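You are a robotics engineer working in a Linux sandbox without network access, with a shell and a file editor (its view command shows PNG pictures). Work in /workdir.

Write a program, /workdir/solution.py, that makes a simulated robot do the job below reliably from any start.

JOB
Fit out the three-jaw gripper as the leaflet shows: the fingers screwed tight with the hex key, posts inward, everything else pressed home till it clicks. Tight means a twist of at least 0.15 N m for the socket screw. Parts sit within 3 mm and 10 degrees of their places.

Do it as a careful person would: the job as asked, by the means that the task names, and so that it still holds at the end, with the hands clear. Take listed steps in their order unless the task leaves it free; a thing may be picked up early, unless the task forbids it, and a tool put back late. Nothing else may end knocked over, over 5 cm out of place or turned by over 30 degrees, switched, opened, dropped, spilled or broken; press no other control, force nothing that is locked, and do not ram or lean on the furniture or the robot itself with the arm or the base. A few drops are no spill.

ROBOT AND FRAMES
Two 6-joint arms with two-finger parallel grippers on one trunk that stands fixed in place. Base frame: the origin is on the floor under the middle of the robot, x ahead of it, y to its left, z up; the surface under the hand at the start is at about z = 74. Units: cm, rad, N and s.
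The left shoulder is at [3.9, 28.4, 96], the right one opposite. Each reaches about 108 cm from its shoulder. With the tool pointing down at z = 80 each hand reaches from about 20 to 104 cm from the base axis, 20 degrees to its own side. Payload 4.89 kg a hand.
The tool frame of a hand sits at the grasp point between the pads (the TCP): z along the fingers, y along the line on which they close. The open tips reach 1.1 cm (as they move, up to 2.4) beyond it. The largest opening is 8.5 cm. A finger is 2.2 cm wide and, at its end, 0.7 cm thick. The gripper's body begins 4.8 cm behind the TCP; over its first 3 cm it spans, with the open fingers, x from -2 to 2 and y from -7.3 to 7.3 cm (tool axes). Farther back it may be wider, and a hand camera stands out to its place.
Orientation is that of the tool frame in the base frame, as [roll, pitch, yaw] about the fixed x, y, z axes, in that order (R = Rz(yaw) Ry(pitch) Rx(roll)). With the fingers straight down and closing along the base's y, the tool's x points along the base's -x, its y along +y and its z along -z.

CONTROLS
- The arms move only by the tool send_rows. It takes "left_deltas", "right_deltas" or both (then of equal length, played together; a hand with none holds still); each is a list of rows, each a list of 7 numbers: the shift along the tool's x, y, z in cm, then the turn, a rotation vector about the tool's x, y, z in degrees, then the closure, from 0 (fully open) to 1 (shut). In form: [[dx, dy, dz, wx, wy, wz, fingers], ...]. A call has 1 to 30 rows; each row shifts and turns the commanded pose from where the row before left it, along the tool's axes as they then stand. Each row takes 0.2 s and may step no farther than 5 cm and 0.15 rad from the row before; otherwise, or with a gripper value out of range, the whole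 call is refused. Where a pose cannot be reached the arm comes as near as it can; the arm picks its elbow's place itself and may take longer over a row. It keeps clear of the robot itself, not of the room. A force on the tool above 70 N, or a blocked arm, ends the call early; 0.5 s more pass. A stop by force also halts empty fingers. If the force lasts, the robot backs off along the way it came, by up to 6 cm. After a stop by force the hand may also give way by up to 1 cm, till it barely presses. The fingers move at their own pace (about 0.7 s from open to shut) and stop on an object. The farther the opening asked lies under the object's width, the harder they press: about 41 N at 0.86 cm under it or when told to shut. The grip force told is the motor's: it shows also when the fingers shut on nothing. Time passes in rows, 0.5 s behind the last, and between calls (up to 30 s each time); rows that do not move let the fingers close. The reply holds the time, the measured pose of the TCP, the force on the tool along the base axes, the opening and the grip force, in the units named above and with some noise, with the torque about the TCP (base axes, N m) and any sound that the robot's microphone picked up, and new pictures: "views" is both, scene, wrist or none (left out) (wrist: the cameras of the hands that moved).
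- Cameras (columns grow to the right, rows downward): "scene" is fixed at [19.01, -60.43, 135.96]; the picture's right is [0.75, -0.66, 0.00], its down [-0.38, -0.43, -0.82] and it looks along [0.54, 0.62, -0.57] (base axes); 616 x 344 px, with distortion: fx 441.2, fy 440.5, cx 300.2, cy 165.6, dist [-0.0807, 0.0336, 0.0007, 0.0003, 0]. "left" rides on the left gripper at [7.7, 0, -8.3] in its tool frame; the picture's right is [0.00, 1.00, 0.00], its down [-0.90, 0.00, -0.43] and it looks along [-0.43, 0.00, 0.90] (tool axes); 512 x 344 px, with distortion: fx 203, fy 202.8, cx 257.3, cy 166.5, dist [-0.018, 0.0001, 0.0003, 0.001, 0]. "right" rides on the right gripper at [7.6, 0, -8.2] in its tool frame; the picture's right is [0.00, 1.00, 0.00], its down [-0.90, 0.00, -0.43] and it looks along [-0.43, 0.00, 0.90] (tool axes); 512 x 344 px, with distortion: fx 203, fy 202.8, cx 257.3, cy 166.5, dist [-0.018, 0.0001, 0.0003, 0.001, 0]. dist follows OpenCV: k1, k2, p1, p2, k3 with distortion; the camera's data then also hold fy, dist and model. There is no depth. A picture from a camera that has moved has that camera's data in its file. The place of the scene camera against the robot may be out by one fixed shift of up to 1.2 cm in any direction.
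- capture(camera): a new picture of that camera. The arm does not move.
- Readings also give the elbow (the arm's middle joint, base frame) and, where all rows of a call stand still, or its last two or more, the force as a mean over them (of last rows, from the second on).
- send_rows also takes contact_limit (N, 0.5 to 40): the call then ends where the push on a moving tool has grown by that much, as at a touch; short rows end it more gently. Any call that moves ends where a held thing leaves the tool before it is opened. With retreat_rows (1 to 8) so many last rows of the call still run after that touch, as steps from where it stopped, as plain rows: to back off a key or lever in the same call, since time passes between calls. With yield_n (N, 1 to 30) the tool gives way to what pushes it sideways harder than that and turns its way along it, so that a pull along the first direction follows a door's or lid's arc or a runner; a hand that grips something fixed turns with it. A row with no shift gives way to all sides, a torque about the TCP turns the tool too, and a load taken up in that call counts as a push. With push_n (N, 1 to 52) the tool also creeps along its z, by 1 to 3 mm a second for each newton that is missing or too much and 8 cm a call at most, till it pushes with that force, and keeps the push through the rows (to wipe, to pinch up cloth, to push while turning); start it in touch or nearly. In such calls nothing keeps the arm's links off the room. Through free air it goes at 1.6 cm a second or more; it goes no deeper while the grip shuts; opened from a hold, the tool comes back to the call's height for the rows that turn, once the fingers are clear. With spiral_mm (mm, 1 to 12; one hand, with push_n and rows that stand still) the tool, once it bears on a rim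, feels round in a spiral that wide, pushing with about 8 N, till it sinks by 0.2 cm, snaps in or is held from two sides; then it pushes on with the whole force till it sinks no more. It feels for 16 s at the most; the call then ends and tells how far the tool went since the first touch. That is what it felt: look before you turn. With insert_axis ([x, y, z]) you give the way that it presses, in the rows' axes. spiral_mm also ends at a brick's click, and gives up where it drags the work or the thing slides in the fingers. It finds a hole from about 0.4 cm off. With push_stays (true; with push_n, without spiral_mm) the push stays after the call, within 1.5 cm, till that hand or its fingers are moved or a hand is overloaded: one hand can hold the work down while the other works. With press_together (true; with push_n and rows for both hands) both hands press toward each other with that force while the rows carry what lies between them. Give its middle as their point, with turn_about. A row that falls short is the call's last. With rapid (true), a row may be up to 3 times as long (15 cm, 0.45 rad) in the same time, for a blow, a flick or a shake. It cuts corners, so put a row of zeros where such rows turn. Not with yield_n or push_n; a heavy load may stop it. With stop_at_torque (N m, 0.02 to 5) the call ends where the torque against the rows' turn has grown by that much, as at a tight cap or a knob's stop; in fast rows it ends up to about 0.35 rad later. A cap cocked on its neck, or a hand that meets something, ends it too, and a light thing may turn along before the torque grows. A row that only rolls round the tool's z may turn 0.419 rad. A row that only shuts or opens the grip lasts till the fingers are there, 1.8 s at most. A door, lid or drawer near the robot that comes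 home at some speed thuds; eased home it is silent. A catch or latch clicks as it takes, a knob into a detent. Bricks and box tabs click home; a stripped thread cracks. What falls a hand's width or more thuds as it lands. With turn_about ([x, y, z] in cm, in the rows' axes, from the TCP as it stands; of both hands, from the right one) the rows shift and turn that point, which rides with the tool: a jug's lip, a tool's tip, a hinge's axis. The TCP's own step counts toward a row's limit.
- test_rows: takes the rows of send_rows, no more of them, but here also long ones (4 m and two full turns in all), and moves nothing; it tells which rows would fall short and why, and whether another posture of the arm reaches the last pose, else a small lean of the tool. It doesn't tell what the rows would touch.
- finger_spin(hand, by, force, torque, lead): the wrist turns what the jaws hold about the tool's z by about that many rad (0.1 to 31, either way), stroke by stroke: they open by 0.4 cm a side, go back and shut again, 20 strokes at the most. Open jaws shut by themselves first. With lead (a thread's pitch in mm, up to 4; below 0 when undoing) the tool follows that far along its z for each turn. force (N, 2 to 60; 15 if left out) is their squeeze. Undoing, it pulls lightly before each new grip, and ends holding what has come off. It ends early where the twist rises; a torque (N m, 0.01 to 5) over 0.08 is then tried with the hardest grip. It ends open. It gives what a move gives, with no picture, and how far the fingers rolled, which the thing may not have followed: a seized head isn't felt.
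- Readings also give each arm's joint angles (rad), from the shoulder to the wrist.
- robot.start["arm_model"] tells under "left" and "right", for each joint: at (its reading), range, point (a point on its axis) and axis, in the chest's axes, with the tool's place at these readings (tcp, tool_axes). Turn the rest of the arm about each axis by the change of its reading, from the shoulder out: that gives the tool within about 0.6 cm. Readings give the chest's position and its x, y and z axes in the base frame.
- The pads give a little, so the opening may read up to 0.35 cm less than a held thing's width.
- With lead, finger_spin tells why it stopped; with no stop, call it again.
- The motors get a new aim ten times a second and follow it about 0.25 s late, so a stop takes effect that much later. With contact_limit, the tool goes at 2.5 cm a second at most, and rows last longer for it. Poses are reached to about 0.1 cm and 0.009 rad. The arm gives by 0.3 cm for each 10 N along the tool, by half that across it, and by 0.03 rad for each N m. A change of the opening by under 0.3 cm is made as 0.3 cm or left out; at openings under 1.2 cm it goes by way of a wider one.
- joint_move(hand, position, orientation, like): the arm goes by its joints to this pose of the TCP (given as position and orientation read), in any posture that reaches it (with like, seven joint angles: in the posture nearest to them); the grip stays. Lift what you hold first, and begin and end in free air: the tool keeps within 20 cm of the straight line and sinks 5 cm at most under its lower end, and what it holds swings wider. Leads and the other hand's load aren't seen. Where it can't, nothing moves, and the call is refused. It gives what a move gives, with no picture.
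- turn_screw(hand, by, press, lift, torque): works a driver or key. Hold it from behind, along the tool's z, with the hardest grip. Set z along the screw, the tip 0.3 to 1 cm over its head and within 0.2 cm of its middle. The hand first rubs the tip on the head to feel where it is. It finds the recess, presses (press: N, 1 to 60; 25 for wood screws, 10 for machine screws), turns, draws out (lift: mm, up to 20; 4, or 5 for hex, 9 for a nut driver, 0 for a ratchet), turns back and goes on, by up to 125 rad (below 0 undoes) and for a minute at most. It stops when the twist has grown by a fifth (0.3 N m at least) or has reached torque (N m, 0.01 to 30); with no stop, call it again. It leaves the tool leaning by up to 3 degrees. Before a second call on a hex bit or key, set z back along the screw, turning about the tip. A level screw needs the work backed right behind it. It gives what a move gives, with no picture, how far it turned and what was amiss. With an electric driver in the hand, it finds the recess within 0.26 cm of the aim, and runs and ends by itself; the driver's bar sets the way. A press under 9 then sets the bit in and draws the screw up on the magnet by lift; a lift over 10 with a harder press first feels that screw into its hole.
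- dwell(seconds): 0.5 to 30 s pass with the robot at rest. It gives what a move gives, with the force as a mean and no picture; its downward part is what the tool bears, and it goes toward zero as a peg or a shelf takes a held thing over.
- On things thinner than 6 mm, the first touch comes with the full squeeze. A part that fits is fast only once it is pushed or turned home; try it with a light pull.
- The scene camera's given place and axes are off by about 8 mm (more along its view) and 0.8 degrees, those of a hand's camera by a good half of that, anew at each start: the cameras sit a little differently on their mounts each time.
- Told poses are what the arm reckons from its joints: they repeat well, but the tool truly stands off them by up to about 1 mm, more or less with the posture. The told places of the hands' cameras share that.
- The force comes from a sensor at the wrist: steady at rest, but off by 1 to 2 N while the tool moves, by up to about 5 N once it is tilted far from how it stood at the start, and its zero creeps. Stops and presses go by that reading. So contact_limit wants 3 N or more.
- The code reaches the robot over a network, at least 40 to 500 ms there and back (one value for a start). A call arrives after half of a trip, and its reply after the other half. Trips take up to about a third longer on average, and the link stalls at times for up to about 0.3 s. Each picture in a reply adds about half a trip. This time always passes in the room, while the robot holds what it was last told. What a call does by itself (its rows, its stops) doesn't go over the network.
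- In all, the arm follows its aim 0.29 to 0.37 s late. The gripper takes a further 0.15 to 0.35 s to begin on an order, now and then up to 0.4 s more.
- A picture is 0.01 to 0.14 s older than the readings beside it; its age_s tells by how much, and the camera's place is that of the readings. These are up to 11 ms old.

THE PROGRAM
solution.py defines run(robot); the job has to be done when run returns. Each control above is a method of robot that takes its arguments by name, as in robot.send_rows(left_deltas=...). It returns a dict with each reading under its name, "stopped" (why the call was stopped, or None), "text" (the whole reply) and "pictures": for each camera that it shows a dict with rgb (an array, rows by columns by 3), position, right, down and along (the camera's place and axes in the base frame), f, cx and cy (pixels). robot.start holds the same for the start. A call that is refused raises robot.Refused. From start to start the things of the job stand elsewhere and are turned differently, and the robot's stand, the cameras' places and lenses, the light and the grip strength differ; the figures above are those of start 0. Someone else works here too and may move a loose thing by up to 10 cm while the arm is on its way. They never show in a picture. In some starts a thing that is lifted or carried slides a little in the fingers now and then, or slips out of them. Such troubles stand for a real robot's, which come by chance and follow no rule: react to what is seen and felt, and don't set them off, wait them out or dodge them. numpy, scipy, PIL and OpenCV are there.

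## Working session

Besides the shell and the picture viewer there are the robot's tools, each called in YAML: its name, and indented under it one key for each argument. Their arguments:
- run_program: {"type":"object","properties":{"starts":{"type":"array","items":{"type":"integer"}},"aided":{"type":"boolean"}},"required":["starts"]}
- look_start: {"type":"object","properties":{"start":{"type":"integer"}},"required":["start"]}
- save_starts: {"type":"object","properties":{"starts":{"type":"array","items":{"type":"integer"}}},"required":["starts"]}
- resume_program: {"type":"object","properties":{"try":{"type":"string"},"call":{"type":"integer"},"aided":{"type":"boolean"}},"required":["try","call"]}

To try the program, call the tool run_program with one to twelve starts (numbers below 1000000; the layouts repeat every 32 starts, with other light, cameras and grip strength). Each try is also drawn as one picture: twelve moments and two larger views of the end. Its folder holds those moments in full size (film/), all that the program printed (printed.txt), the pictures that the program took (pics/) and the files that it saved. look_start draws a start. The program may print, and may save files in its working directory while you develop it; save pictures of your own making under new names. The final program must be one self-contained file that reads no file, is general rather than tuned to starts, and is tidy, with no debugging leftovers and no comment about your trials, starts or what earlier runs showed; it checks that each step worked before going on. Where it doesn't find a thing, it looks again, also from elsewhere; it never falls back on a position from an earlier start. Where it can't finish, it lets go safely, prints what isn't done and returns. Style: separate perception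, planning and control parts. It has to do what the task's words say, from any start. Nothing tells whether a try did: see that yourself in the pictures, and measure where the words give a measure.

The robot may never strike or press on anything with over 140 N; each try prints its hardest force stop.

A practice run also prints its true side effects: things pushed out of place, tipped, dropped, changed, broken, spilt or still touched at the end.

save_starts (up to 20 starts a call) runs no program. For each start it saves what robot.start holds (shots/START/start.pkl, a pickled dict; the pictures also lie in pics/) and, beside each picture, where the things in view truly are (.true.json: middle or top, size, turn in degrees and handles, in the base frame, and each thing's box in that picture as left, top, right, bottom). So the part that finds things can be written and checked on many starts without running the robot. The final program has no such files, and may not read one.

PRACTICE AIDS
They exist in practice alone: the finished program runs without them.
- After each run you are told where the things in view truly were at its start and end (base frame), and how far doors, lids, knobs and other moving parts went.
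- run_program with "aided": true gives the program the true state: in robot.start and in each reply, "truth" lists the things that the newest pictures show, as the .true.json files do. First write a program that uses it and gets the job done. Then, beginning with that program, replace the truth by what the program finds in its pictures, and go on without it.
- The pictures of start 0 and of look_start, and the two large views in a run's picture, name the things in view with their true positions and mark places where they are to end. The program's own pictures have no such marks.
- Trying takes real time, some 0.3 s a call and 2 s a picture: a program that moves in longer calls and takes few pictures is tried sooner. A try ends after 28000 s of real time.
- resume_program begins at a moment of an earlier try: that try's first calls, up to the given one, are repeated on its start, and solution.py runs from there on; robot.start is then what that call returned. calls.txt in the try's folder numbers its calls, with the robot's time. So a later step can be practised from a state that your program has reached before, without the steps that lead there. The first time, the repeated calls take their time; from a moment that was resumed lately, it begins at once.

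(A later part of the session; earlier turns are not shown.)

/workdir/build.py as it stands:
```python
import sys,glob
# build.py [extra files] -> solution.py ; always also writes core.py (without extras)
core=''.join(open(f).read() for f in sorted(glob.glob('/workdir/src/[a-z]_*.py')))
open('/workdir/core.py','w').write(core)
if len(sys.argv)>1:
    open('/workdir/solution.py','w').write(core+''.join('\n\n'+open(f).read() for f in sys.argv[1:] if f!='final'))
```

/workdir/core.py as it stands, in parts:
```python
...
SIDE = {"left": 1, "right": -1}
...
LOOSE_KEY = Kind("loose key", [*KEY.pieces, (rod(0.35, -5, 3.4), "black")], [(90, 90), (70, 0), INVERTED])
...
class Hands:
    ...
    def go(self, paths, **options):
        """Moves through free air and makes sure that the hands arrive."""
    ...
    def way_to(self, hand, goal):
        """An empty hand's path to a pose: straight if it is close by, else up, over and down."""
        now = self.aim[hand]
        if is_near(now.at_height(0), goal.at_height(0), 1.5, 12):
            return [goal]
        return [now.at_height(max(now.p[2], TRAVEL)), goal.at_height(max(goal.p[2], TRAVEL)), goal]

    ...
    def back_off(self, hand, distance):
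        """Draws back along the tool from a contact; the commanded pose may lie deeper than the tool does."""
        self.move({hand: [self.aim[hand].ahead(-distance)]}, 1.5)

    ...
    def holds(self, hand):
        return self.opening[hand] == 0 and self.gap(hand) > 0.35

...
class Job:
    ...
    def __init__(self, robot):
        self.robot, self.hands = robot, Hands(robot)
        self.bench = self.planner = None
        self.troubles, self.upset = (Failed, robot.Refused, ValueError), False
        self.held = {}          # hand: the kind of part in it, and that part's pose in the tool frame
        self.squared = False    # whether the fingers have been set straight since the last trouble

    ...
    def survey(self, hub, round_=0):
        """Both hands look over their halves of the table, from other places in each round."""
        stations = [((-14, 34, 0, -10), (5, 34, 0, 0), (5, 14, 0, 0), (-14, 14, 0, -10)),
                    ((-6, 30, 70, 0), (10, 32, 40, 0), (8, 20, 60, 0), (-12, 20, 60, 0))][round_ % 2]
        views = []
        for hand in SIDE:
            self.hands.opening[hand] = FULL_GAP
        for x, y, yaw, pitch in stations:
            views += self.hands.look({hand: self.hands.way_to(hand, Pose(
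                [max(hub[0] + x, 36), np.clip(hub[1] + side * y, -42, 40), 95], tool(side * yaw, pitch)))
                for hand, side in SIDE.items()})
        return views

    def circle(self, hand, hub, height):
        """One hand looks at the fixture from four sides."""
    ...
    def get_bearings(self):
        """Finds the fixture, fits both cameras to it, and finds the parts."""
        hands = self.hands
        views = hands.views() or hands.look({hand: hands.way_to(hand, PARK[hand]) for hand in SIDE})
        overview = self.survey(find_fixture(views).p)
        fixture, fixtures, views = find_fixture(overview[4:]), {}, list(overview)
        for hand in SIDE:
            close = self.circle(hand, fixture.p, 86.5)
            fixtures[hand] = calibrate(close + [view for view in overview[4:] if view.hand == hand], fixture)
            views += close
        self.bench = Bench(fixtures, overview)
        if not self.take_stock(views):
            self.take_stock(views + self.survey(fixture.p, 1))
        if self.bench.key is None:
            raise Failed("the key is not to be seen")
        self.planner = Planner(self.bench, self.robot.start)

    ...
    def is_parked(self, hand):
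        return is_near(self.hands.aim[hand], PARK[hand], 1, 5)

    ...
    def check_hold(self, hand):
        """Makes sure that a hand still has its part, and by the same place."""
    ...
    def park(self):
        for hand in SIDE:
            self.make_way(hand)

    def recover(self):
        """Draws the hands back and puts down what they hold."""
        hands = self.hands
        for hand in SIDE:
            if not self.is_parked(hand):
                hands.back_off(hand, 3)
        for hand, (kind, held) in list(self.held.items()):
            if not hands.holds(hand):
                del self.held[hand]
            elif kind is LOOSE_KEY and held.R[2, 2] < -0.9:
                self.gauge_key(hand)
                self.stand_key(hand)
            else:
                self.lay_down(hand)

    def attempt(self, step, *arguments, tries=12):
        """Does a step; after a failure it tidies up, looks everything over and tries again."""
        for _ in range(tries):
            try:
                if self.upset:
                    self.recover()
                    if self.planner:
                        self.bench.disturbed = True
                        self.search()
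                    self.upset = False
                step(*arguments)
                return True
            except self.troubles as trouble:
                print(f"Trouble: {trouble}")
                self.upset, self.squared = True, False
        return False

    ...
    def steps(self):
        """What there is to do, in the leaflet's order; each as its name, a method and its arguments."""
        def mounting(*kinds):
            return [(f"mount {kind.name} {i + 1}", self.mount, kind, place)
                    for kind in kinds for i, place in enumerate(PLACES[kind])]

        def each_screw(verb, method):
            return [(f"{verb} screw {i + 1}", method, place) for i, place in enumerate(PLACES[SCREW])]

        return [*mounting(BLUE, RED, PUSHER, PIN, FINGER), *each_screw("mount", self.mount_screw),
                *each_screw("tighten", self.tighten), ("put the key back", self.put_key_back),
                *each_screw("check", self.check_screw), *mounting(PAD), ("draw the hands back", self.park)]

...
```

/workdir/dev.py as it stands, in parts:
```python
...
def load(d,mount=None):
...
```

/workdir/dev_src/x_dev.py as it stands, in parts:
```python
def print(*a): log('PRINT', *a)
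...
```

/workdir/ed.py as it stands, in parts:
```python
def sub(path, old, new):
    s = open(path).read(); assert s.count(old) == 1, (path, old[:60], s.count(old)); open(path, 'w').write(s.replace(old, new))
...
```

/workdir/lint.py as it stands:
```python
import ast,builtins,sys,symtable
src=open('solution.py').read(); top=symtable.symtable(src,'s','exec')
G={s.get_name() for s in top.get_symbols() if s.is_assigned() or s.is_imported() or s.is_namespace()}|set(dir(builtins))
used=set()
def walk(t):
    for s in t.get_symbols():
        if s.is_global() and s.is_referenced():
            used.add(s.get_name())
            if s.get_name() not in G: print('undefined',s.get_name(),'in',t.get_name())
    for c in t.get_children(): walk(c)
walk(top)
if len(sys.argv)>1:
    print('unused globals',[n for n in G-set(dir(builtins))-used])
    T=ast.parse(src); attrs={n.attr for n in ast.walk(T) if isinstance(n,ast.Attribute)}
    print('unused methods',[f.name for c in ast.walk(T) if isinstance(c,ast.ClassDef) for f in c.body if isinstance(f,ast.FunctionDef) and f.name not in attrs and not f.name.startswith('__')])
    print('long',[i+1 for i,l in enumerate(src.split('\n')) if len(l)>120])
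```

```bash
cd /workdir; for s in 0 3 5 18 26 23 31 9; do echo "== $s"; grep -E "^(FINGERS|INJECT|SQUARE|RESULT|PRINT|TIP|DRIVE|Trace|LAY)" runs/040_start$s/log.txt | sed -E 's/\(\[[-0-9., ]*\], //g' | cut -c1-130 | tr '\n' ';' ; echo; done
```

```text
== 0
LAY pin off 0;LAY pin off 0;PRINT Trouble: the fingers did not close on the pin;LAY pin off 30;FINGERS mounted [0.0, 0), -120.0, 0), 120.0, 0)];INJECT 0 -38 None;INJECT 1 38 None;INJECT 2 -8 None;FINGERS injected 0 [38.0, 0), -112.0, 0), 82.0, 0)];SQUARE 0;PRINT Trouble: a finger has been knocked out of line;LAY finger off 0;SQUARE 0;SQUARE 1;PRINT Trouble: a finger has been knocked out of line;LAY finger off 0;PRINT Trouble: a move was stopped (stopped in row 7 (right hand): the held thing left the tool; the commanded pose is now the meas;LAY finger off 0;SQUARE 0;SQUARE 1;SQUARE 2;RESULT True;FINGERS squared 0 [0.0, 0), -120.0, 0), 120.0, 0)];INJECT 0 -90 None;INJECT 2 -90 None;FINGERS injected 1 [90.0, 0), -30.0, 0), 120.0, 0)];PRINT Trouble: a finger has been knocked out of line;LAY finger off 0;PRINT Trouble: a finger has been knocked out of line;LAY finger off 0;RESULT True;FINGERS squared 1 [0.0, 0), -120.0, 0), 120.0, 0)];TIP [0.0, 0.03, 9.16];DRIVE True 0.02;
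== 3
LAY pin off 30;PRINT Trouble: the fingers did not close on the pin;LAY pin off 30;LAY pin off 30;LAY finger off 0;FINGERS mounted [0.0, 0), 120.0, 0), -120.0, 0)];INJECT 1 8 None;INJECT 0 -22 None;INJECT 2 38 None;FINGERS injected 0 [22.0, 0), 112.0, 0), -158.0, 0)];SQUARE 0;SQUARE 1;SQUARE 2;PRINT Trouble: a finger has been knocked out of line;LAY finger off 0;SQUARE 0;SQUARE 1;SQUARE 2;RESULT True;FINGERS squared 0 [0.0, 0), 120.0, 0), -120.0, 0)];INJECT 0 110 None;INJECT 2 -60 None;FINGERS injected 1 [-110.0, 0), 120.0, 0), -60.0, 0)];PRINT Trouble: a finger has been knocked out of line;LAY finger off 0;PRINT Trouble: a finger has been knocked out of line;LAY finger off 0;RESULT True;FINGERS squared 1 [0.0, 0), 120.0, 0), -120.0, 0)];TIP [-0.22, 0.06, 9.25];DRIVE True 0.03;
== 5
LAY pin off 30;PRINT Trouble: a move was stopped (stopped in row 2 (left hand): the held thing left the tool; the commanded pose is now the measu;LAY pin off 0;LAY pin off 18;LAY pin off 30;PRINT Trouble: a move was stopped (stopped in row 2 (right hand): the held thing left the tool; the commanded pose is now the meas;FINGERS mounted [-120.0, 0), -1.0, 0), 120.0, 0)];INJECT 0 -38 None;INJECT 1 -8 None;INJECT 2 -38 None;FINGERS injected 0 [-82.0, 0), 38.0, 0), 128.0, 0)];SQUARE 0;PRINT Trouble: a finger has been knocked out of line;LAY finger off 0;SQUARE 0;SQUARE 1;SQUARE 2;PRINT Trouble: a finger has been knocked out of line;LAY finger off 0;SQUARE 0;SQUARE 1;SQUARE 2;RESULT True;FINGERS squared 0 [-120.0, 0), 0.0, 0), 120.0, 0)];INJECT 2 45 None;INJECT 1 140 None;FINGERS injected 1 [-165.0, 0), 0.0, 0), -20.0, 0)];PRINT Trouble: a finger has been knocked out of line;LAY finger off 0;PRINT Trouble: a finger has been knocked out of line;LAY finger off 0;PRINT Trouble: a move was stopped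 (stopped in row 7 (right hand): the held thing left the tool; the commanded pose is now the meas;RESULT True;FINGERS squared 1 [-121.0, 0), -2.0, 0), 120.0, 0)];TIP [-0.06, 0.05, 10.71];DRIVE False 0.0;TIP [-0.04, 0.01, 10.69];TIP [-0.2, -0.04, 10.14];DRIVE False 0.34;TIP [-0.18, -0.02, 10.12];DRIVE True 0.0;
== 18
LAY screw off 0;LAY pusher off 0;LAY pin off 0;LAY pin off 30;FINGERS mounted [0.0, 0), -120.0, 0), 120.0, 0)];INJECT 0 -30 None;INJECT 1 30 None;INJECT 2 38 None;FINGERS injected 0 [30.0, 0), -159.0, 0), 90.0, 0)];SQUARE 0;PRINT Trouble: a finger has been knocked out of line;LAY finger off 0;SQUARE 0;SQUARE 1;SQUARE 2;PRINT Trouble: a finger has been knocked out of line;LAY finger off 0;SQUARE 0;SQUARE 1;SQUARE 2;RESULT True;FINGERS squared 0 [0.0, 0), -120.0, 0), 120.0, 0)];INJECT 2 45 None;INJECT 1 60 None;FINGERS injected 1 [0.0, 0), -165.0, 0), 60.0, 0)];PRINT Trouble: a finger has been knocked out of line;LAY finger off 0;PRINT Trouble: a finger has been knocked out of line;LAY finger off 0;RESULT True;FINGERS squared 1 [0.0, 0), -120.0, 0), 120.0, 0)];TIP [-0.1, 0.03, 9.08];DRIVE True -0.0;
== 26
PRINT Trouble: the fingers did not close on the pin;PRINT Trouble: a move was stopped (stopped in row 2 (left hand): the held thing left the tool; the commanded pose is now the measu;LAY pin off 30;LAY pin off 0;LAY finger off 0;FINGERS mounted [120.0, 0), -120.0, 0), 0.0, 0)];INJECT 0 -30 None;INJECT 2 -8 None;INJECT 1 22 None;FINGERS injected 0 [98.0, 0), -112.0, 0), 30.0, 0)];SQUARE 0;SQUARE 1;SQUARE 2;RESULT True;FINGERS squared 0 [120.0, 0), -120.0, 0), 0.0, 0)];INJECT 2 -45 None;INJECT 0 60 None;FINGERS injected 1 [120.0, 0), -75.0, 0), -60.0, 0)];PRINT Trouble: a finger has been knocked out of line;LAY finger off 0;PRINT Trouble: a finger has been knocked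 out of line;LAY finger off 0;RESULT True;FINGERS squared 1 [120.0, 0), -120.0, 0), 0.0, 0)];TIP [-0.1, 0.02, 9.17];DRIVE True 0.01;
== 23
LAY pin off 0;LAY pin off 30;FINGERS mounted [0.0, 0), 120.0, 0), -120.0, 0)];INJECT 1 8 None;INJECT 2 -30 None;INJECT 0 8 None;FINGERS injected 0 [-8.0, 0), 112.0, 0), -90.0, 0)];SQUARE 0;SQUARE 1;SQUARE 2;PRINT Trouble: a finger has been knocked out of line;LAY finger off 0;PRINT Trouble: a move was stopped (stopped in row 2 (right hand): the held thing left the tool; the commanded pose is now the meas;SQUARE 0;SQUARE 1;SQUARE 2;RESULT True;FINGERS squared 0 [0.0, 0), 119.0, 0), -120.0, 0)];INJECT 0 -110 None;INJECT 1 45 None;FINGERS injected 1 [110.0, 0), 75.0, 0), -120.0, 0)];PRINT Trouble: a finger has been knocked out of line;LAY finger off 0;PRINT Trouble: a finger has been knocked out of line;LAY finger off 0;RESULT True;FINGERS squared 1 [0.0, 0), 120.0, 0), -120.0, 0)];TIP [-0.16, 0.03, 9.21];DRIVE False 1.5;TIP [-0.02, 0.0, 10.39];TIP [-0.16, 0.03, 9.17];DRIVE True 0.0;
== 31
FINGERS mounted [120.0, 0), 0.0, 0), -120.0, 0)];INJECT 1 22 None;INJECT 0 38 None;INJECT 2 -22 None;FINGERS injected 0 [98.0, 0), -38.0, 0), -98.0, 0)];SQUARE 0;PRINT Trouble: a finger has been knocked out of line;LAY finger off 0;SQUARE 0;SQUARE 1;SQUARE 2;RESULT True;FINGERS squared 0 [120.0, 0), 0.0, 0), -120.0, 0)];INJECT 2 -60 None;INJECT 0 -75 None;FINGERS injected 1 [120.0, 0), 75.0, 0), -60.0, 0)];PRINT Trouble: a finger has been knocked out of line;LAY finger off 0;PRINT Trouble: a finger has been knocked out of line;LAY finger off 0;PRINT Trouble: the finger slipped from the fingers;LAY finger off 23;PRINT Trouble: a move was stopped (stopped in row 5 (left hand): the held thing left the tool; the commanded pose is now the measu;RESULT True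;FINGERS squared 1 [120.0, 0), -3.0, 0), -120.0, 0)];TIP [-0.1, 0.03, 9.19];DRIVE True 0.02;
== 9
LAY screw off 1;LAY pin off 0;PRINT Trouble: a move was stopped (stopped in row 1 (left hand): the held thing left the tool; the commanded pose is now the measu;FINGERS mounted [120.0, 0), 0.0, 0), -120.0, 0)];INJECT 2 -38 None;INJECT 0 -22 None;INJECT 1 8 None;FINGERS injected 0 [112.0, 0), 22.0, 0), -82.0, 0)];SQUARE 0;SQUARE 1;SQUARE 2;PRINT Trouble: a finger has been knocked out of line;LAY finger off 0;SQUARE 0;SQUARE 1;SQUARE 2;RESULT True;FINGERS squared 0 [120.0, 0), 0.0, 0), -119.0, 0)];INJECT 1 110 None;INJECT 0 175 None;FINGERS injected 1 [10.0, 0), -175.0, 0), -119.0, 0)];PRINT Trouble: a finger has been knocked out of line;LAY finger off 0;PRINT Trouble: a move was stopped (stopped in row 8 (left hand): the held thing left the tool; the commanded pose is now the measu;LAY finger off 0;PRINT Trouble: a hand has met something;LAY finger off 0;PRINT Trouble: the finger slid down in the fingers;LAY finger off 0;PRINT Trouble: a move was stopped (stopped in row 11 (left hand): the held thing left the tool; the commanded pose is now the meas;PRINT Trouble: the finger slid down in the fingers;LAY finger off 0;PRINT Trouble: a finger has been knocked out of line;RESULT False;FINGERS squared 1 [-104.0, 3), 0.0, 0), -119.0, 0)];LAY finger off 0;TIP [-0.12, 0.05, 9.11];DRIVE False 0.0;TIP [-0.08, 0.02, 9.09];DRIVE False 0.0;TIP [-0.08, 0.01, 9.1];DRIVE False 0.0;TIP [0.0, -0.0, 9.49];DRIVE False 0.0;TIP [0.02, 0.01, 9.5];DRIVE False 0.0;TIP [0.0, -0.0, 9.51];DRIVE False 0.0;TIP [-0.02, -0.0, 9.51];DRIVE False 0.0;TIP [0.02, -0.01, 9.51];DRIVE False 0.0;TIP [0.02, 0.0, 9.52];PRINT Trouble: the screw does not get tight;TIP [0.0, -0.01, 9.52];TIP [-0.02, 0.03, 9.16];DRIVE False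 0.0;TIP [0.0, 0.01, 9.15];DRIVE False 0.0;TIP [0.0, 0.01, 9.13];DRIVE False 0.0;TIP [0.02, 0.01, 9.15];DRIVE False 0.0;TIP [0.0, 0.01, 9.15];DRIVE False 0.0;TIP [0.04, 0.01, 9.83];DRIVE False 0.0;TIP [0.06, -0.0, 9.82];DRIVE False 0.0;TIP [0.08, -0.01, 9.83];DRIVE False 0.0;TIP [0.06, 0.0, 9.81];PRINT Trouble: the screw does not get tight;TIP [0.08, -0.0, 9.82];TIP [-0.1, 0.05, 9.23];DRIVE False 0.0;TIP [-0.08, 0.02, 9.23];DRIVE False 0.0;TIP [-0.08, 0.01, 9.23];DRIVE False 0.0;TIP [-0.06, 0.0, 9.23];DRIVE False 0.0;TIP [-0.06, -0.0, 9.22];DRIVE False 0.0;TIP [-0.06, 0.0, 9.25];DRIVE False 0.0;TIP [-0.04, 0.0, 9.23];DRIVE False 0.0;TIP [-0.04, 0.0, 9.23];DRIVE False 0.0;TIP [-0.04, 0.0, 9.25];PRINT Trouble: the screw does not get tight;TIP [-0.04, 0.01, 9.25];
```

```bash
cd /workdir && grep -n "FINGERS injected 1" runs/040_start9/log.txt; grep -n "RESULT False" runs/040_start9/log.txt; awk '/FINGERS injected 1/{f=1} /RESULT False/{f=0} f' runs/040_start9/log.txt | cut -c1-230 | grep -vE "views|^STOCK" | head -190
```

```text
496:FINGERS injected 1 [([-2.3, 3.8, 9.7], 10.0, 0), ([4.5, -0.1, 9.7], -175.0, 0), ([-2.3, -4.0, 9.7], -119.0, 0)]
677:RESULT False
FINGERS injected 1 [([-2.3, 3.8, 9.7], 10.0, 0), ([4.5, -0.1, 9.7], -175.0, 0), ([-2.3, -4.0, 9.7], -119.0, 0)]
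#361  t=849.6 {} | l[4] [52.03, -2.91, 93.98] lean[0.2, -0.1] yaw0.2 F[-0.2, -0.1, -0.6] Tz0.0 g3.04/0.0 
#362  t=850.7 {} | l[2] [50.32, -2.85, 90.4] lean[0.2, -0.1] yaw0.2 F[0.9, -0.3, 0.3] Tz-0.01 g3.04/0.1 
#363  t=852.0 {} | l[1] [50.32, -2.84, 90.38] lean[0.2, -0.1] yaw0.2 F[0.3, 0.0, 0.2] Tz0.0 g0.0/27.7 
#364  t=855.6 {'contact_limit': 4} | l[14] [50.31, -2.88, 87.72] lean[0.2, -0.1] yaw0.2 F[0.6, 0.1, 0.7] Tz0.01 g0.0/27.5 
#365  t=856.9 {} | l[3] [50.31, -2.86, 91.74] lean[0.2, -0.1] yaw0.2 F[-0.3, 0.0, -0.5] Tz-0.01 g0.0/27.3 
#366 capture t=None {'camera': 'left'} PIC62 
      >> taken
TRUE pressed proud=-0.68 finger [ 4.5 -0.   9.7] err [ 0.    0.11 -0.  ] yaw -175.0 tilt 0
#367  t=858.7 {} | l[1] [50.32, -2.86, 91.75] lean[0.2, -0.1] yaw0.2 F[-0.2, -0.1, -0.4] Tz-0.01 g6.41/0.0 
#368  t=859.6 {} | l[1] [52.02, -2.91, 89.01] lean[0.2, 0.0] yaw0.2 F[-0.1, 0.6, 0.0] Tz0.0 g6.41/0.0 
#369  t=863.3 {'contact_limit': 4} | l[15] [51.98, -2.91, 84.08] lean[0.2, -0.1] yaw0.2 F[0.4, 0.7, 0.4] Tz0.0 g6.41/0.0 
#370  t=865.3 {} | l[1] [51.98, -2.91, 84.09] lean[0.2, 0.0] yaw0.2 F[0.1, 0.6, 0.7] Tz0.0 g2.0/33.8 
#371  t=866.8 {} | l[4] [51.99, -2.91, 89.08] lean[0.2, -0.1] yaw0.2 F[0.4, 0.1, -1.1] Tz-0.02 g2.0/33.3 
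PRINT Trouble: a finger has been knocked out of line
===== recover
#372  t=867.9 {} | l[2] [51.98, -2.89, 92.03] lean[0.2, -0.1] yaw0.2 F[-0.5, 0.6, -1.5] Tz-0.02 g2.0/33.8 
LAY finger off 0
#373  t=871.3 {} | l[13] [32.51, 10.52, 79.34] lean[0.1, 0.1] yaw-30.5 F[0.4, 0.1, -0.7] Tz-0.01 g2.0/34.0 
#374  t=874.1 {'contact_limit': 4} | l[18] [32.52, 10.57, 76.67] lean[0.1, 0.1] yaw-30.5 F[1.3, -0.3, 0.8] Tz0.0 g2.0/33.3 
      >> stopped in row 12 (left hand): the force on the tool changed by as much as was asked; the commanded pose now lies on the row's line, as far along as the tool got
#375  t=875.1 {} | l[1] [32.51, 10.58, 76.67] lean[0.1, 0.1] yaw-30.5 F[0.6, -0.1, 0.4] Tz0.01 g2.0/34.1 
#376  t=876.4 {} | l[1] [32.52, 10.58, 76.67] lean[0.1, 0.1] yaw-30.5 F[0.9, 0.1, 0.5] Tz0.01 g3.24/0.0 
#377  t=877.9 {} | l[4] [32.52, 10.57, 82.77] lean[0.1, 0.1] yaw-30.5 F[0.1, -0.3, -0.7] Tz-0.01 g3.24/0.1 
#382  t=891.0 {} | r[10] [48.07, -46.04, 101.94] lean[0.0, 0.3] yaw-0.0 F[-0.4, 0.2, -0.1] Tz-0.02 g8.51/0.0 
===== finger
TRUE sight same=True q=0.54 (0, 0) head=0 finger [-14.9  13.5   2.3] err [0.05 0.06 0.  ] yaw 149.0 tilt 0
GRIP left finger (0, 0) ready True held [0.  0.  0.3] w 2.0 3.6
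#388  t=927.6 {} | l[2] [32.59, 10.54, 81.64] lean[-0.1, -0.1] yaw-31.6 F[0.4, 0.7, 0.3] Tz0.01 g3.64/0.0 
#389  t=931.4 {'contact_limit': 4} | l[15] [32.57, 10.57, 76.64] lean[-0.1, -0.0] yaw-31.6 F[0.5, -0.2, 0.6] Tz0.0 g3.64/0.0 
#390  t=932.7 {} | l[1] [32.57, 10.57, 76.63] lean[-0.1, -0.0] yaw-32.1 F[0.5, -0.2, 0.7] Tz0.01 g2.0/33.8 
#391  t=933.8 {} | l[2] [32.58, 10.59, 79.61] lean[-0.1, -0.0] yaw-32.1 F[-0.3, -0.1, -0.6] Tz-0.01 g2.0/34.2 
#392  t=936.0 {} | l[20] [38.02, 6.78, 82.8] lean[0.2, 0.2] yaw-73.3 F[0.8, 0.1, -0.5] Tz-0.02 g1.01/33.7 
      >> stopped in row 8 (left hand): the held thing left the tool; the commanded pose is now the measured one
PRINT Trouble: a move was stopped (stopped in row 8 (left hand): the held thing left the tool; the commanded pose is now the measured one)
===== recover
#393  t=937.1 {} | l[2] [38.01, 6.76, 85.81] lean[0.1, 0.1] yaw-73.2 F[0.4, 0.3, -1.5] Tz-0.01 g1.01/34.0 
LAY finger off 0
#394  t=939.7 {} | l[9] [32.63, 10.4, 79.61] lean[-0.3, -0.4] yaw-30.8 F[3.2, -0.8, 7.9] Tz-0.03 g1.01/33.6 
#395  t=941.0 {} | l[3] [32.54, 10.47, 79.58] lean[-0.3, -0.3] yaw-30.1 F[4.4, -3.7, 15.2] Tz-0.01 g1.01/33.5 
PRINT Trouble: a hand has met something
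===== recover
#396  t=942.1 {} | l[2] [32.33, 10.68, 81.93] lean[0.2, 0.2] yaw-30.3 F[0.0, 0.2, -1.1] Tz0.0 g1.01/33.6 
LAY finger off 0
#397  t=943.7 {} | l[4] [32.42, 10.49, 82.0] lean[0.1, 0.2] yaw-30.7 F[-0.4, -0.1, -0.1] Tz-0.01 g1.01/34.0 
PRINT Trouble: the finger slid down in the fingers
===== recover
#398  t=944.8 {} | l[2] [32.4, 10.59, 84.95] lean[0.1, 0.3] yaw-30.7 F[0.6, -0.1, -1.2] Tz0.0 g1.01/34.0 
LAY finger off 0
#399  t=946.2 {} | l[3] [32.42, 10.5, 84.99] lean[0.1, 0.2] yaw-30.7 F[0.2, -0.1, -1.6] Tz-0.01 g1.01/34.3 
#400  t=950.9 {'contact_limit': 4} | l[30] [32.48, 10.49, 79.6] lean[0.1, 0.2] yaw-30.7 F[1.1, -0.3, 1.1] Tz0.0 g1.01/33.4 
      >> stopped in row 21 (left hand): the force on the tool changed by as much as was asked; the commanded pose now lies on the row's line, as far along as the tool got
#401  t=951.8 {} | l[1] [32.47, 10.5, 79.6] lean[0.1, 0.2] yaw-30.7 F[0.8, -0.3, 0.6] Tz-0.01 g1.01/34.1 
#402  t=953.1 {} | l[1] [32.47, 10.5, 79.6] lean[0.1, 0.2] yaw-30.7 F[0.6, -0.2, 0.5] Tz-0.01 g2.16/0.1 
#403  t=954.6 {} | l[4] [32.43, 10.52, 85.64] lean[0.1, 0.2] yaw-30.7 F[-0.2, 0.6, -0.8] Tz-0.02 g2.16/0.1 
#408  t=967.5 {} | r[10] [47.98, -46.07, 102.03] lean[0.0, 0.4] yaw-0.1 F[-0.3, 0.5, -0.2] Tz-0.01 g8.51/0.0 
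===== finger
TRUE sight same=True q=0.55 (0, 0) head=0 finger [-16.7  14.    2.3] err [0.   0.01 0.  ] yaw 164.0 tilt 0
GRIP left finger (0, 0) ready True held [0.  0.  0.3] w 2.0 3.6
#414  t=1006.0 {} | l[2] [30.82, 11.05, 81.65] lean[0.2, 0.2] yaw-16.2 F[0.3, 0.3, 0.9] Tz0.01 g3.64/0.2 
#415  t=1009.7 {'contact_limit': 4} | l[15] [30.78, 11.04, 76.69] lean[0.1, 0.1] yaw-16.2 F[0.3, -0.4, 0.5] Tz-0.01 g3.64/0.0 
#416  t=1011.0 {} | l[1] [30.78, 11.05, 76.69] lean[0.1, 0.1] yaw-16.2 F[0.4, 0.1, 0.3] Tz0.01 g2.0/33.6 
#417  t=1012.2 {} | l[2] [30.77, 11.03, 79.7] lean[0.1, 0.1] yaw-16.2 F[0.1, -0.1, -0.8] Tz-0.01 g2.0/33.0 
#418  t=1015.0 {} | l[22] [39.97, 5.03, 86.62] lean[0.1, 0.2] yaw-87.0 F[-0.1, -0.3, -0.7] Tz-0.01 g0.0/27.3 
      >> stopped in row 11 (left hand): the held thing left the tool; the commanded pose is now the measured one
PRINT Trouble: a move was stopped (stopped in row 11 (left hand): the held thing left the tool; the commanded pose is now the measured one)
===== recover
#419  t=1016.2 {} | l[2] [39.96, 5.0, 89.61] lean[-0.0, 0.2] yaw-86.9 F[0.5, 0.8, -0.4] Tz-0.02 g0.0/27.0 
#424  t=1030.3 {} | r[10] [47.99, -46.05, 102.02] lean[-0.0, 0.4] yaw-0.2 F[-0.8, 1.1, -0.2] Tz-0.02 g8.51/0.1 
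===== finger
TRUE sight same=True q=0.45 (0, 0) head=0 finger [-9.7 10.5  2.3] err [ 0.07 -0.18 -0.4 ] yaw 106.0 tilt 9
GRIP left finger (0, 0) ready True held [0.  0.  0.3] w 2.0 3.6
#430  t=1062.9 {} | l[2] [37.75, 7.54, 81.66] lean[-0.1, -0.1] yaw-74.5 F[1.2, 1.0, 1.2] Tz0.0 g3.67/0.1 
#431  t=1066.6 {'contact_limit': 4} | l[15] [37.73, 7.54, 76.67] lean[-0.1, -0.1] yaw-74.5 F[0.7, 0.5, 0.4] Tz0.0 g3.67/0.1 
#432  t=1068.1 {} | l[1] [37.73, 7.55, 76.67] lean[-0.1, -0.1] yaw-74.5 F[1.0, 0.5, 0.1] Tz0.01 g2.0/34.3 
#433  t=1069.2 {} | l[2] [37.73, 7.53, 79.64] lean[-0.1, -0.1] yaw-74.5 F[0.1, 0.1, -0.6] Tz-0.02 g1.57/33.3 
PRINT Trouble: the finger slid down in the fingers
===== recover
#434  t=1070.4 {} | l[2] [37.75, 7.53, 82.62] lean[-0.1, -0.1] yaw-74.5 F[-0.2, -0.1, -1.5] Tz-0.02 g1.57/33.9 
LAY finger off 0
#435  t=1072.7 {} | l[8] [32.41, 10.52, 82.87] lean[0.2, -0.0] yaw-30.7 F[1.1, 0.1, -1.0] Tz-0.01 g1.57/33.4 
#436  t=1076.0 {'contact_limit': 4} | l[30] [32.45, 10.58, 79.44] lean[0.2, -0.0] yaw-30.8 F[0.5, -0.4, -1.0] Tz0.0 g1.57/33.7 
      >> stopped in row 14 (left hand): the force on the tool changed by as much as was asked; the commanded pose now lies on the row's line, as far along as the tool got
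#437  t=1077.0 {} | l[1] [32.46, 10.57, 79.58] lean[0.2, -0.0] yaw-30.8 F[0.5, -0.4, -1.2] Tz-0.01 g1.57/33.8 
#438  t=1078.3 {} | l[1] [32.46, 10.57, 79.58] lean[0.2, -0.0] yaw-30.8 F[0.4, -0.2, -0.9] Tz-0.01 g2.75/0.1 
#439  t=1079.8 {} | l[4] [32.38, 10.61, 85.58] lean[0.2, -0.1] yaw-30.8 F[-0.1, 0.9, -0.7] Tz-0.02 g2.75/0.0 
#444  t=1092.7 {} | r[10] [48.0, -46.05, 102.09] lean[0.1, -0.0] yaw-0.0 F[-0.6, 0.5, -0.4] Tz-0.01 g8.51/0.1 
===== finger
TRUE sight same=True q=0.51 (0, 0) head=0 finger [-15.3  14.    2.3] err [-0.06  0.07  0.  ] yaw 139.0 tilt 0
GRIP left finger (0, 0) ready True held [0.  0.  0.3] w 2.0 3.6
#450  t=1123.2 {} | l[2] [32.11, 11.02, 81.59] lean[-0.1, 0.1] yaw-40.4 F[0.7, -0.3, 0.3] Tz0.01 g3.64/0.0 
#451  t=1126.9 {'contact_limit': 4} | l[15] [32.15, 11.0, 76.7] lean[-0.1, -0.0] yaw-40.5 F[0.5, -0.4, 0.9] Tz0.01 g3.64/0.1 
#452  t=1128.2 {} | l[1] [32.14, 11.0, 76.7] lean[-0.1, -0.0] yaw-40.5 F[0.1, -0.4, 1.1] Tz0.0 g2.0/34.3 
#453  t=1129.4 {} | l[2] [32.08, 11.16, 79.64] lean[-0.1, 0.1] yaw-40.4 F[1.1, -0.2, -0.7] Tz-0.02 g2.0/34.0 
#454  t=1134.0 {} | l[19] [52.1, -2.9, 90.11] lean[-0.2, -0.2] yaw-179.7 F[0.5, 0.4, -0.8] Tz0.0 g2.0/33.3 
#455  t=1136.3 {'contact_limit': 6} | l[8] [52.1, -2.87, 86.35] lean[-0.1, -0.2] yaw-179.7 F[0.0, 0.2, -0.1] Tz0.0 g2.0/34.3 
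#456  t=1138.7 {'contact_limit': 4} | l[13] [52.06, -2.87, 85.12] lean[-0.1, -0.1] yaw-179.7 F[0.0, -0.1, -1.1] Tz-0.02 g2.0/34.0 
      >> stopped in row 9 (left hand): the force on the tool changed by as much as was asked; the commanded pose now lies on the row's line, as far along as the tool got
#457  t=1145.8 {'push_n': 8, 'spiral_mm': 4} | l[4] [52.01, -3.0, 84.1] lean[0.5, -0.1] yaw-180.0 F[1.2, 0.9, 0.9] Tz0.0 g2.0/33.9 
      >> the left tool went since the first touch: [-0.06, -0.13, 0.01] / stopped in row 4 (left hand): it sank and bears again, or is held from two sides; the commanded pose is now the measured one
#458  t=1147.1 {} | l[1] [52.01, -3.0, 84.1] lean[0.5, -0.1] yaw-180.0 F[1.1, 0.2, 0.6] Tz0.0 g3.24/0.1 
#459  t=1148.4 {} | l[3] [51.99, -3.02, 88.09] lean[0.5, -0.1] yaw-180.0 F[0.2, 0.3, -1.1] Tz-0.03 g3.24/0.1 
#460  t=1149.6 {} | l[2] [50.34, -2.98, 90.34] lean[-0.0, -0.2] yaw-180.0 F[0.8, 0.6, -0.6] Tz-0.01 g3.24/0.1 
#461  t=1151.3 {} | l[1] [50.34, -2.98, 90.35] lean[-0.0, -0.2] yaw-180.0 F[0.9, 0.7, -0.5] Tz-0.02 g0.0/27.2 
#462  t=1154.6 {'contact_limit': 4} | l[14] [50.34, -3.0, 88.35] lean[-0.0, -0.2] yaw-180.0 F[0.3, 0.6, 0.8] Tz0.0 g0.0/27.1 
      >> stopped in row 14 (left hand): the force on the tool changed by as much as was asked; the commanded pose now lies on the row's line, as far along as the tool got
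#463  t=1156.1 {'push_n': 6} | l[4] [50.34, -3.0, 88.34] lean[-0.0, -0.2] yaw-180.0 F[-1.2, 1.8, 6.5] Tz0.0 g0.0/23.9 
#464  t=1157.5 {} | l[3] [50.37, -3.0, 92.06] lean[-0.1, -0.2] yaw-180.0 F[0.5, -0.2, -0.9] Tz-0.02 g0.0/27.7 
#465 capture t=None {'camera': 'left'} PIC99 
      >> taken
TRUE pressed proud=-0.06 finger [ 4.5 -0.   9.7] err [ 0.    0.21 -0.  ] yaw 0.0 tilt 0
#466  t=1163.1 {} | l[24] [52.04, -2.97, 94.07] lean[0.2, 0.0] yaw0.4 F[0.6, -0.1, -0.4] Tz-0.02 g0.0/27.5 
#467  t=1164.2 {} | l[2] [50.32, -2.94, 90.44] lean[0.3, 0.0] yaw0.3 F[1.0, 0.7, 0.0] Tz0.01 g0.0/26.9 
#468  t=1165.1 {} | l[1] [50.32, -2.93, 90.44] lean[0.2, 0.0] yaw0.3 F[1.0, 0.7, -0.1] Tz0.02 g0.0/27.3 
#469  t=1168.5 {'contact_limit': 4} | l[14] [50.28, -2.93, 88.36] lean[0.2, 0.0] yaw0.3 F[0.7, 0.1, 0.4] Tz0.0 g0.0/27.2 
      >> stopped in row 14 (left hand): the force on the tool changed by as much as was asked; the commanded pose now lies on the row's line, as far along as the tool got
#470  t=1170.0 {'push_n': 6} | l[4] [50.28, -2.93, 88.35] lean[0.2, -0.1] yaw0.3 F[-0.9, 1.5, 6.5] Tz-0.01 g0.0/24.1 
#471  t=1171.3 {} | l[3] [50.3, -2.93, 92.05] lean[0.2, 0.0] yaw0.3 F[0.8, 0.3, -0.5] Tz-0.01 g0.0/26.9 
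#472 capture t=None {'camera': 'left'} PIC100 
      >> taken
TRUE pressed proud=-0.05 finger [ 4.5 -0.   9.7] err [ 0.    0.21 -0.  ] yaw 0.0 tilt 0
#473  t=1173.1 {} | l[1] [50.34, -2.92, 92.12] lean[0.2, 0.0] yaw0.3 F[0.7, 0.0, -0.2] Tz0.0 g6.35/0.0 
#474  t=1174.0 {} | l[1] [52.03, -2.94, 89.05] lean[0.2, 0.1] yaw0.3 F[0.8, 0.4, -0.2] Tz-0.01 g6.35/0.2 
#475  t=1177.7 {'contact_limit': 4} | l[15] [52.02, -2.91, 84.11] lean[0.2, 0.0] yaw0.3 F[0.2, 0.2, 0.5] Tz-0.01 g6.35/0.1 
#476  t=1179.5 {} | l[1] [52.01, -2.91, 84.11] lean[0.2, 0.0] yaw0.3 F[0.2, 0.0, 0.5] Tz0.0 g2.0/34.2 
#477  t=1180.8 {} | l[1] [52.01, -2.91, 84.11] lean[0.2, 0.0] yaw0.3 F[0.1, 0.2, 0.4] Tz0.0 g3.24/0.1 
#478  t=1182.3 {} | l[4] [52.03, -2.95, 89.08] lean[0.2, 0.0] yaw0.3 F[0.6, 0.2, -0.9] Tz-0.02 g3.24/0.1 
#479  t=1186.6 {} | l[18] [45.28, 0.98, 94.03] lean[-0.0, 0.1] yaw120.3 F[0.2, -0.5, 0.3] Tz-0.01 g3.24/0.0 
#480  t=1187.8 {} | l[2] [46.12, -0.47, 90.42] lean[0.1, 0.1] yaw120.2 F[0.8, -0.2, -0.8] Tz-0.01 g3.24/0.0 
#481  t=1189.3 {} | l[1] [46.11, -0.47, 90.41] lean[0.1, 0.1] yaw120.2 F[0.9, -0.2, -0.2] Tz0.0 g0.0/27.6 
#482  t=1192.8 {'contact_limit': 4} | l[14] [46.18, -0.49, 87.79] lean[0.1, 0.1] yaw120.2 F[0.4, -0.3, -0.5] Tz0.0 g0.0/27.4 
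#483  t=1194.1 {} | l[3] [46.16, -0.48, 91.79] lean[0.1, 0.1] yaw120.2 F[-0.4, 0.6, -0.4] Tz-0.02 g0.0/27.5 
#484 capture t=None {'camera': 'left'} PIC101 
      >> taken
TRUE pressed proud=-0.61 finger [-2.2  3.9  9.7] err [ 0.04  0.09 -0.  ] yaw 10.0 tilt 0
#485  t=1195.7 {} | l[1] [46.16, -0.48, 91.8] lean[0.1, 0.1] yaw120.2 F[-0.3, 0.5, -0.3] Tz-0.01 g6.41/0.0 
#486  t=1196.6 {} | l[1] [45.2, 1.01, 89.04] lean[0.1, 0.1] yaw120.2 F[0.7, -0.2, 0.0] Tz0.0 g6.41/0.0 
#487  t=1200.4 {'contact_limit': 4} | l[15] [45.27, 0.98, 84.03] lean[0.1, 0.1] yaw120.2 F[0.0, -0.5, 0.9] Tz0.0 g6.41/0.0 
#488  t=1202.5 {} | l[1] [45.26, 0.97, 84.05] lean[0.1, 0.1] yaw120.2 F[0.0, -0.7, 0.6] Tz-0.01 g5.56/34.6 
#489  t=1204.1 {} | l[4] [45.24, 1.0, 89.06] lean[0.1, 0.1] yaw120.2 F[1.0, 0.2, -1.5] Tz-0.01 g5.56/34.0 
PRINT Trouble: a finger has been knocked out of line
```

```bash
cd /workdir && export OMP_NUM_THREADS=1 OPENBLAS_NUM_THREADS=1 && python3 - <<'E'
from ed import *
sub(J,'''        hands = self.hands
        for hand in SIDE:
            if not self.is_parked(hand):
                hands.back_off(hand, 3)
        for hand, (kind, held) in list(self.held.items()):
            if not hands.holds(hand):
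                del self.held[hand]
            elif kind is LOOSE_KEY and held.R[2, 2] < -0.9:
''','''        for hand in SIDE:
            if not self.is_parked(hand):
                self.hands.back_off(hand, 3)
        for hand in list(self.held):
            with suppress(Failed):
                self.check_hold(hand)
        for hand, (kind, held) in list(self.held.items()):
            if kind is LOOSE_KEY and held.R[2, 2] < -0.9:
''')
sub(J,'tries=12):','tries=15):')
sub(J,'''    def recover(self):''','''    def withdraw(self):
        """Takes the hands back to where they began."""
        self.park()
        self.hands.go({hand: self.hands.way_to(hand, pose) for hand, pose in self.first_poses.items()})

    def recover(self):''')
sub(J,'''("draw the hands back", self.park)]''','''("draw the hands back", self.withdraw)]''')
sub(J,'''        self.bench = self.planner = None
''','''        self.first_poses = dict(self.hands.aim)
        self.bench = self.planner = None
''')
E
python3 build.py && python3 - <<'E'
import pickle
from core import *
for n in range(32):
    s=pickle.load(open(f'shots/{n}/start.pkl','rb'))
    print(n, s['left_position'], np.round(s['left_orientation'],2), s['right_position'], np.round(s['right_orientation'],2))
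E
sed -n 283,300p src/e_job.py
```

```text
0 [51.74, 21.45, 106.15] [-3.14  0.    3.14] [65.11, -38.29, 106.46] [-3.14  0.   -3.14]
1 [50.88, 31.8, 109.2] [3.14 0.   3.14] [65.97, -17.97, 104.64] [-3.14  0.   -3.14]
2 [53.65, 15.87, 109.88] [-3.14  0.    3.14] [52.66, -19.2, 110.83] [3.14 0.   3.14]
3 [53.07, 18.11, 103.19] [-3.14 -0.   -3.14] [53.53, -16.85, 104.36] [3.14 0.   3.14]
4 [54.09, 15.0, 111.18] [-3.14  0.   -3.13] [54.19, -31.15, 103.57] [-3.14  0.   -3.14]
5 [50.82, 23.56, 109.38] [-3.14  0.   -3.14] [53.98, -15.15, 103.4] [-3.14  0.   -3.14]
6 [59.11, 39.48, 101.09] [ 3.14 -0.    3.14] [55.13, -10.04, 107.89] [3.14 0.   3.14]
7 [56.06, 21.96, 107.85] [-3.14  0.    3.14] [58.44, -26.54, 105.41] [-3.14 -0.    3.14]
8 [70.26, 33.03, 102.3] [3.14 0.   3.14] [65.96, -20.33, 102.04] [ 3.14  0.   -3.14]
9 [55.0, 10.99, 104.66] [ 3.14 -0.   -3.14] [49.95, -25.41, 109.58] [-3.14  0.   -3.14]
10 [51.68, 29.98, 111.49] [ 3.14 -0.   -3.14] [61.27, -9.76, 106.23] [-3.14 -0.    3.14]
11 [59.76, 25.45, 107.8] [3.14 0.   3.14] [67.64, -21.09, 104.58] [ 3.14  0.   -3.14]
12 [61.16, 22.79, 109.6] [-3.14 -0.   -3.14] [59.41, -27.21, 103.02] [-3.14  0.   -3.14]
13 [65.77, 20.34, 102.73] [ 3.14  0.   -3.14] [63.67, -22.9, 101.66] [-3.14  0.    3.14]
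14 [58.54, 23.42, 101.31] [-3.14  0.   -3.14] [71.75, -37.14, 100.65] [-3.14 -0.   -3.14]
15 [63.98, 37.37, 101.77] [-3.14 -0.   -3.14] [54.55, -12.99, 108.55] [ 3.14  0.   -3.14]
16 [59.66, 34.68, 106.76] [ 3.14  0.   -3.14] [58.82, -18.04, 109.14] [-3.14  0.   -3.14]
17 [52.38, 19.97, 108.23] [-3.14  0.   -3.14] [65.03, -31.64, 105.18] [-3.14  0.   -3.14]
18 [63.47, 25.08, 110.06] [-3.14  0.   -3.14] [63.04, -19.26, 108.64] [-3.14  0.    3.14]
19 [52.38, 19.93, 109.54] [ 3.14  0.   -3.14] [54.65, -23.7, 109.83] [3.14 0.   3.14]
20 [59.46, 26.05, 105.3] [3.14 0.   3.14] [60.24, -22.46, 108.28] [3.14 0.   3.14]
21 [54.89, 11.49, 109.6] [-3.14  0.   -3.14] [56.26, -33.76, 110.18] [-3.14  0.   -3.14]
22 [50.9, 23.4, 103.27] [3.14 0.   3.14] [52.12, -20.66, 110.64] [ 3.14  0.   -3.14]
23 [68.88, 41.61, 107.6] [-3.14  0.    3.14] [55.28, -9.43, 105.07] [-3.14 -0.    3.14]
24 [64.11, 27.73, 106.59] [3.14 0.   3.14] [54.43, -13.48, 109.79] [ 3.14  0.   -3.14]
25 [42.9, 36.1, 107.89] [ 3.14  0.   -3.14] [54.98, -10.85, 106.09] [ 3.14  0.   -3.14]
26 [65.96, 26.22, 107.35] [-3.14  0.   -3.14] [60.96, -32.91, 102.35] [-3.14  0.   -3.14]
27 [55.85, 28.37, 107.18] [ 3.14  0.   -3.14] [53.77, -15.89, 109.15] [ 3.14  0.   -3.14]
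28 [49.19, 34.24, 105.48] [-3.14 -0.   -3.14] [54.47, -12.79, 108.46] [-3.14  0.   -3.14]
29 [58.37, 28.58, 111.35] [ 3.14  0.   -3.14] [50.32, -24.69, 106.39] [3.14 0.   3.14]
30 [51.5, 22.16, 111.43] [-3.14  0.   -3.14] [60.98, -21.8, 103.41] [3.14 0.   3.14]
31 [49.72, 32.48, 103.88] [-3.14  0.   -3.14] [54.96, -11.02, 107.59] [-3.14  0.    3.14]
            parts = self.bench.loose(kind)
            if not parts:
                raise Failed(f"no {kind.name} is to be seen")
            part = first(part for part in parts if part.aloft) or first(filter(plan, parts))
            if part is None or part.aloft:
                self.relocate(part or first(filter(self.planner.any_grip, parts)) or parts[0])
            elif grip := self.grasp(part, plan):
                return self.hand_over(grip.hand) if kind.lies else grip.hand
        raise Failed(f"no good grip on a {kind.name} was found")

    # ---- Mounting

    def insert(self, hand, place):
        """Sets the held part into its place, feeling for it if need be, and lets go; gives the tool's pose there."""
        hands, (kind, held) = self.hands, self.held[hand]
        gap = hands.gap(hand) + 1.2
        home = self.planner.mount_pose(hand, kind, held, place, gap)
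        if home is None:
```

```bash
cd /workdir && python3 build.py final && python3 lint.py x; wc -l solution.py; rm -rf src_v8; cp -r src src_v8
```

```text
unused globals ['run']
unused methods []
long []
2206 solution.py
```

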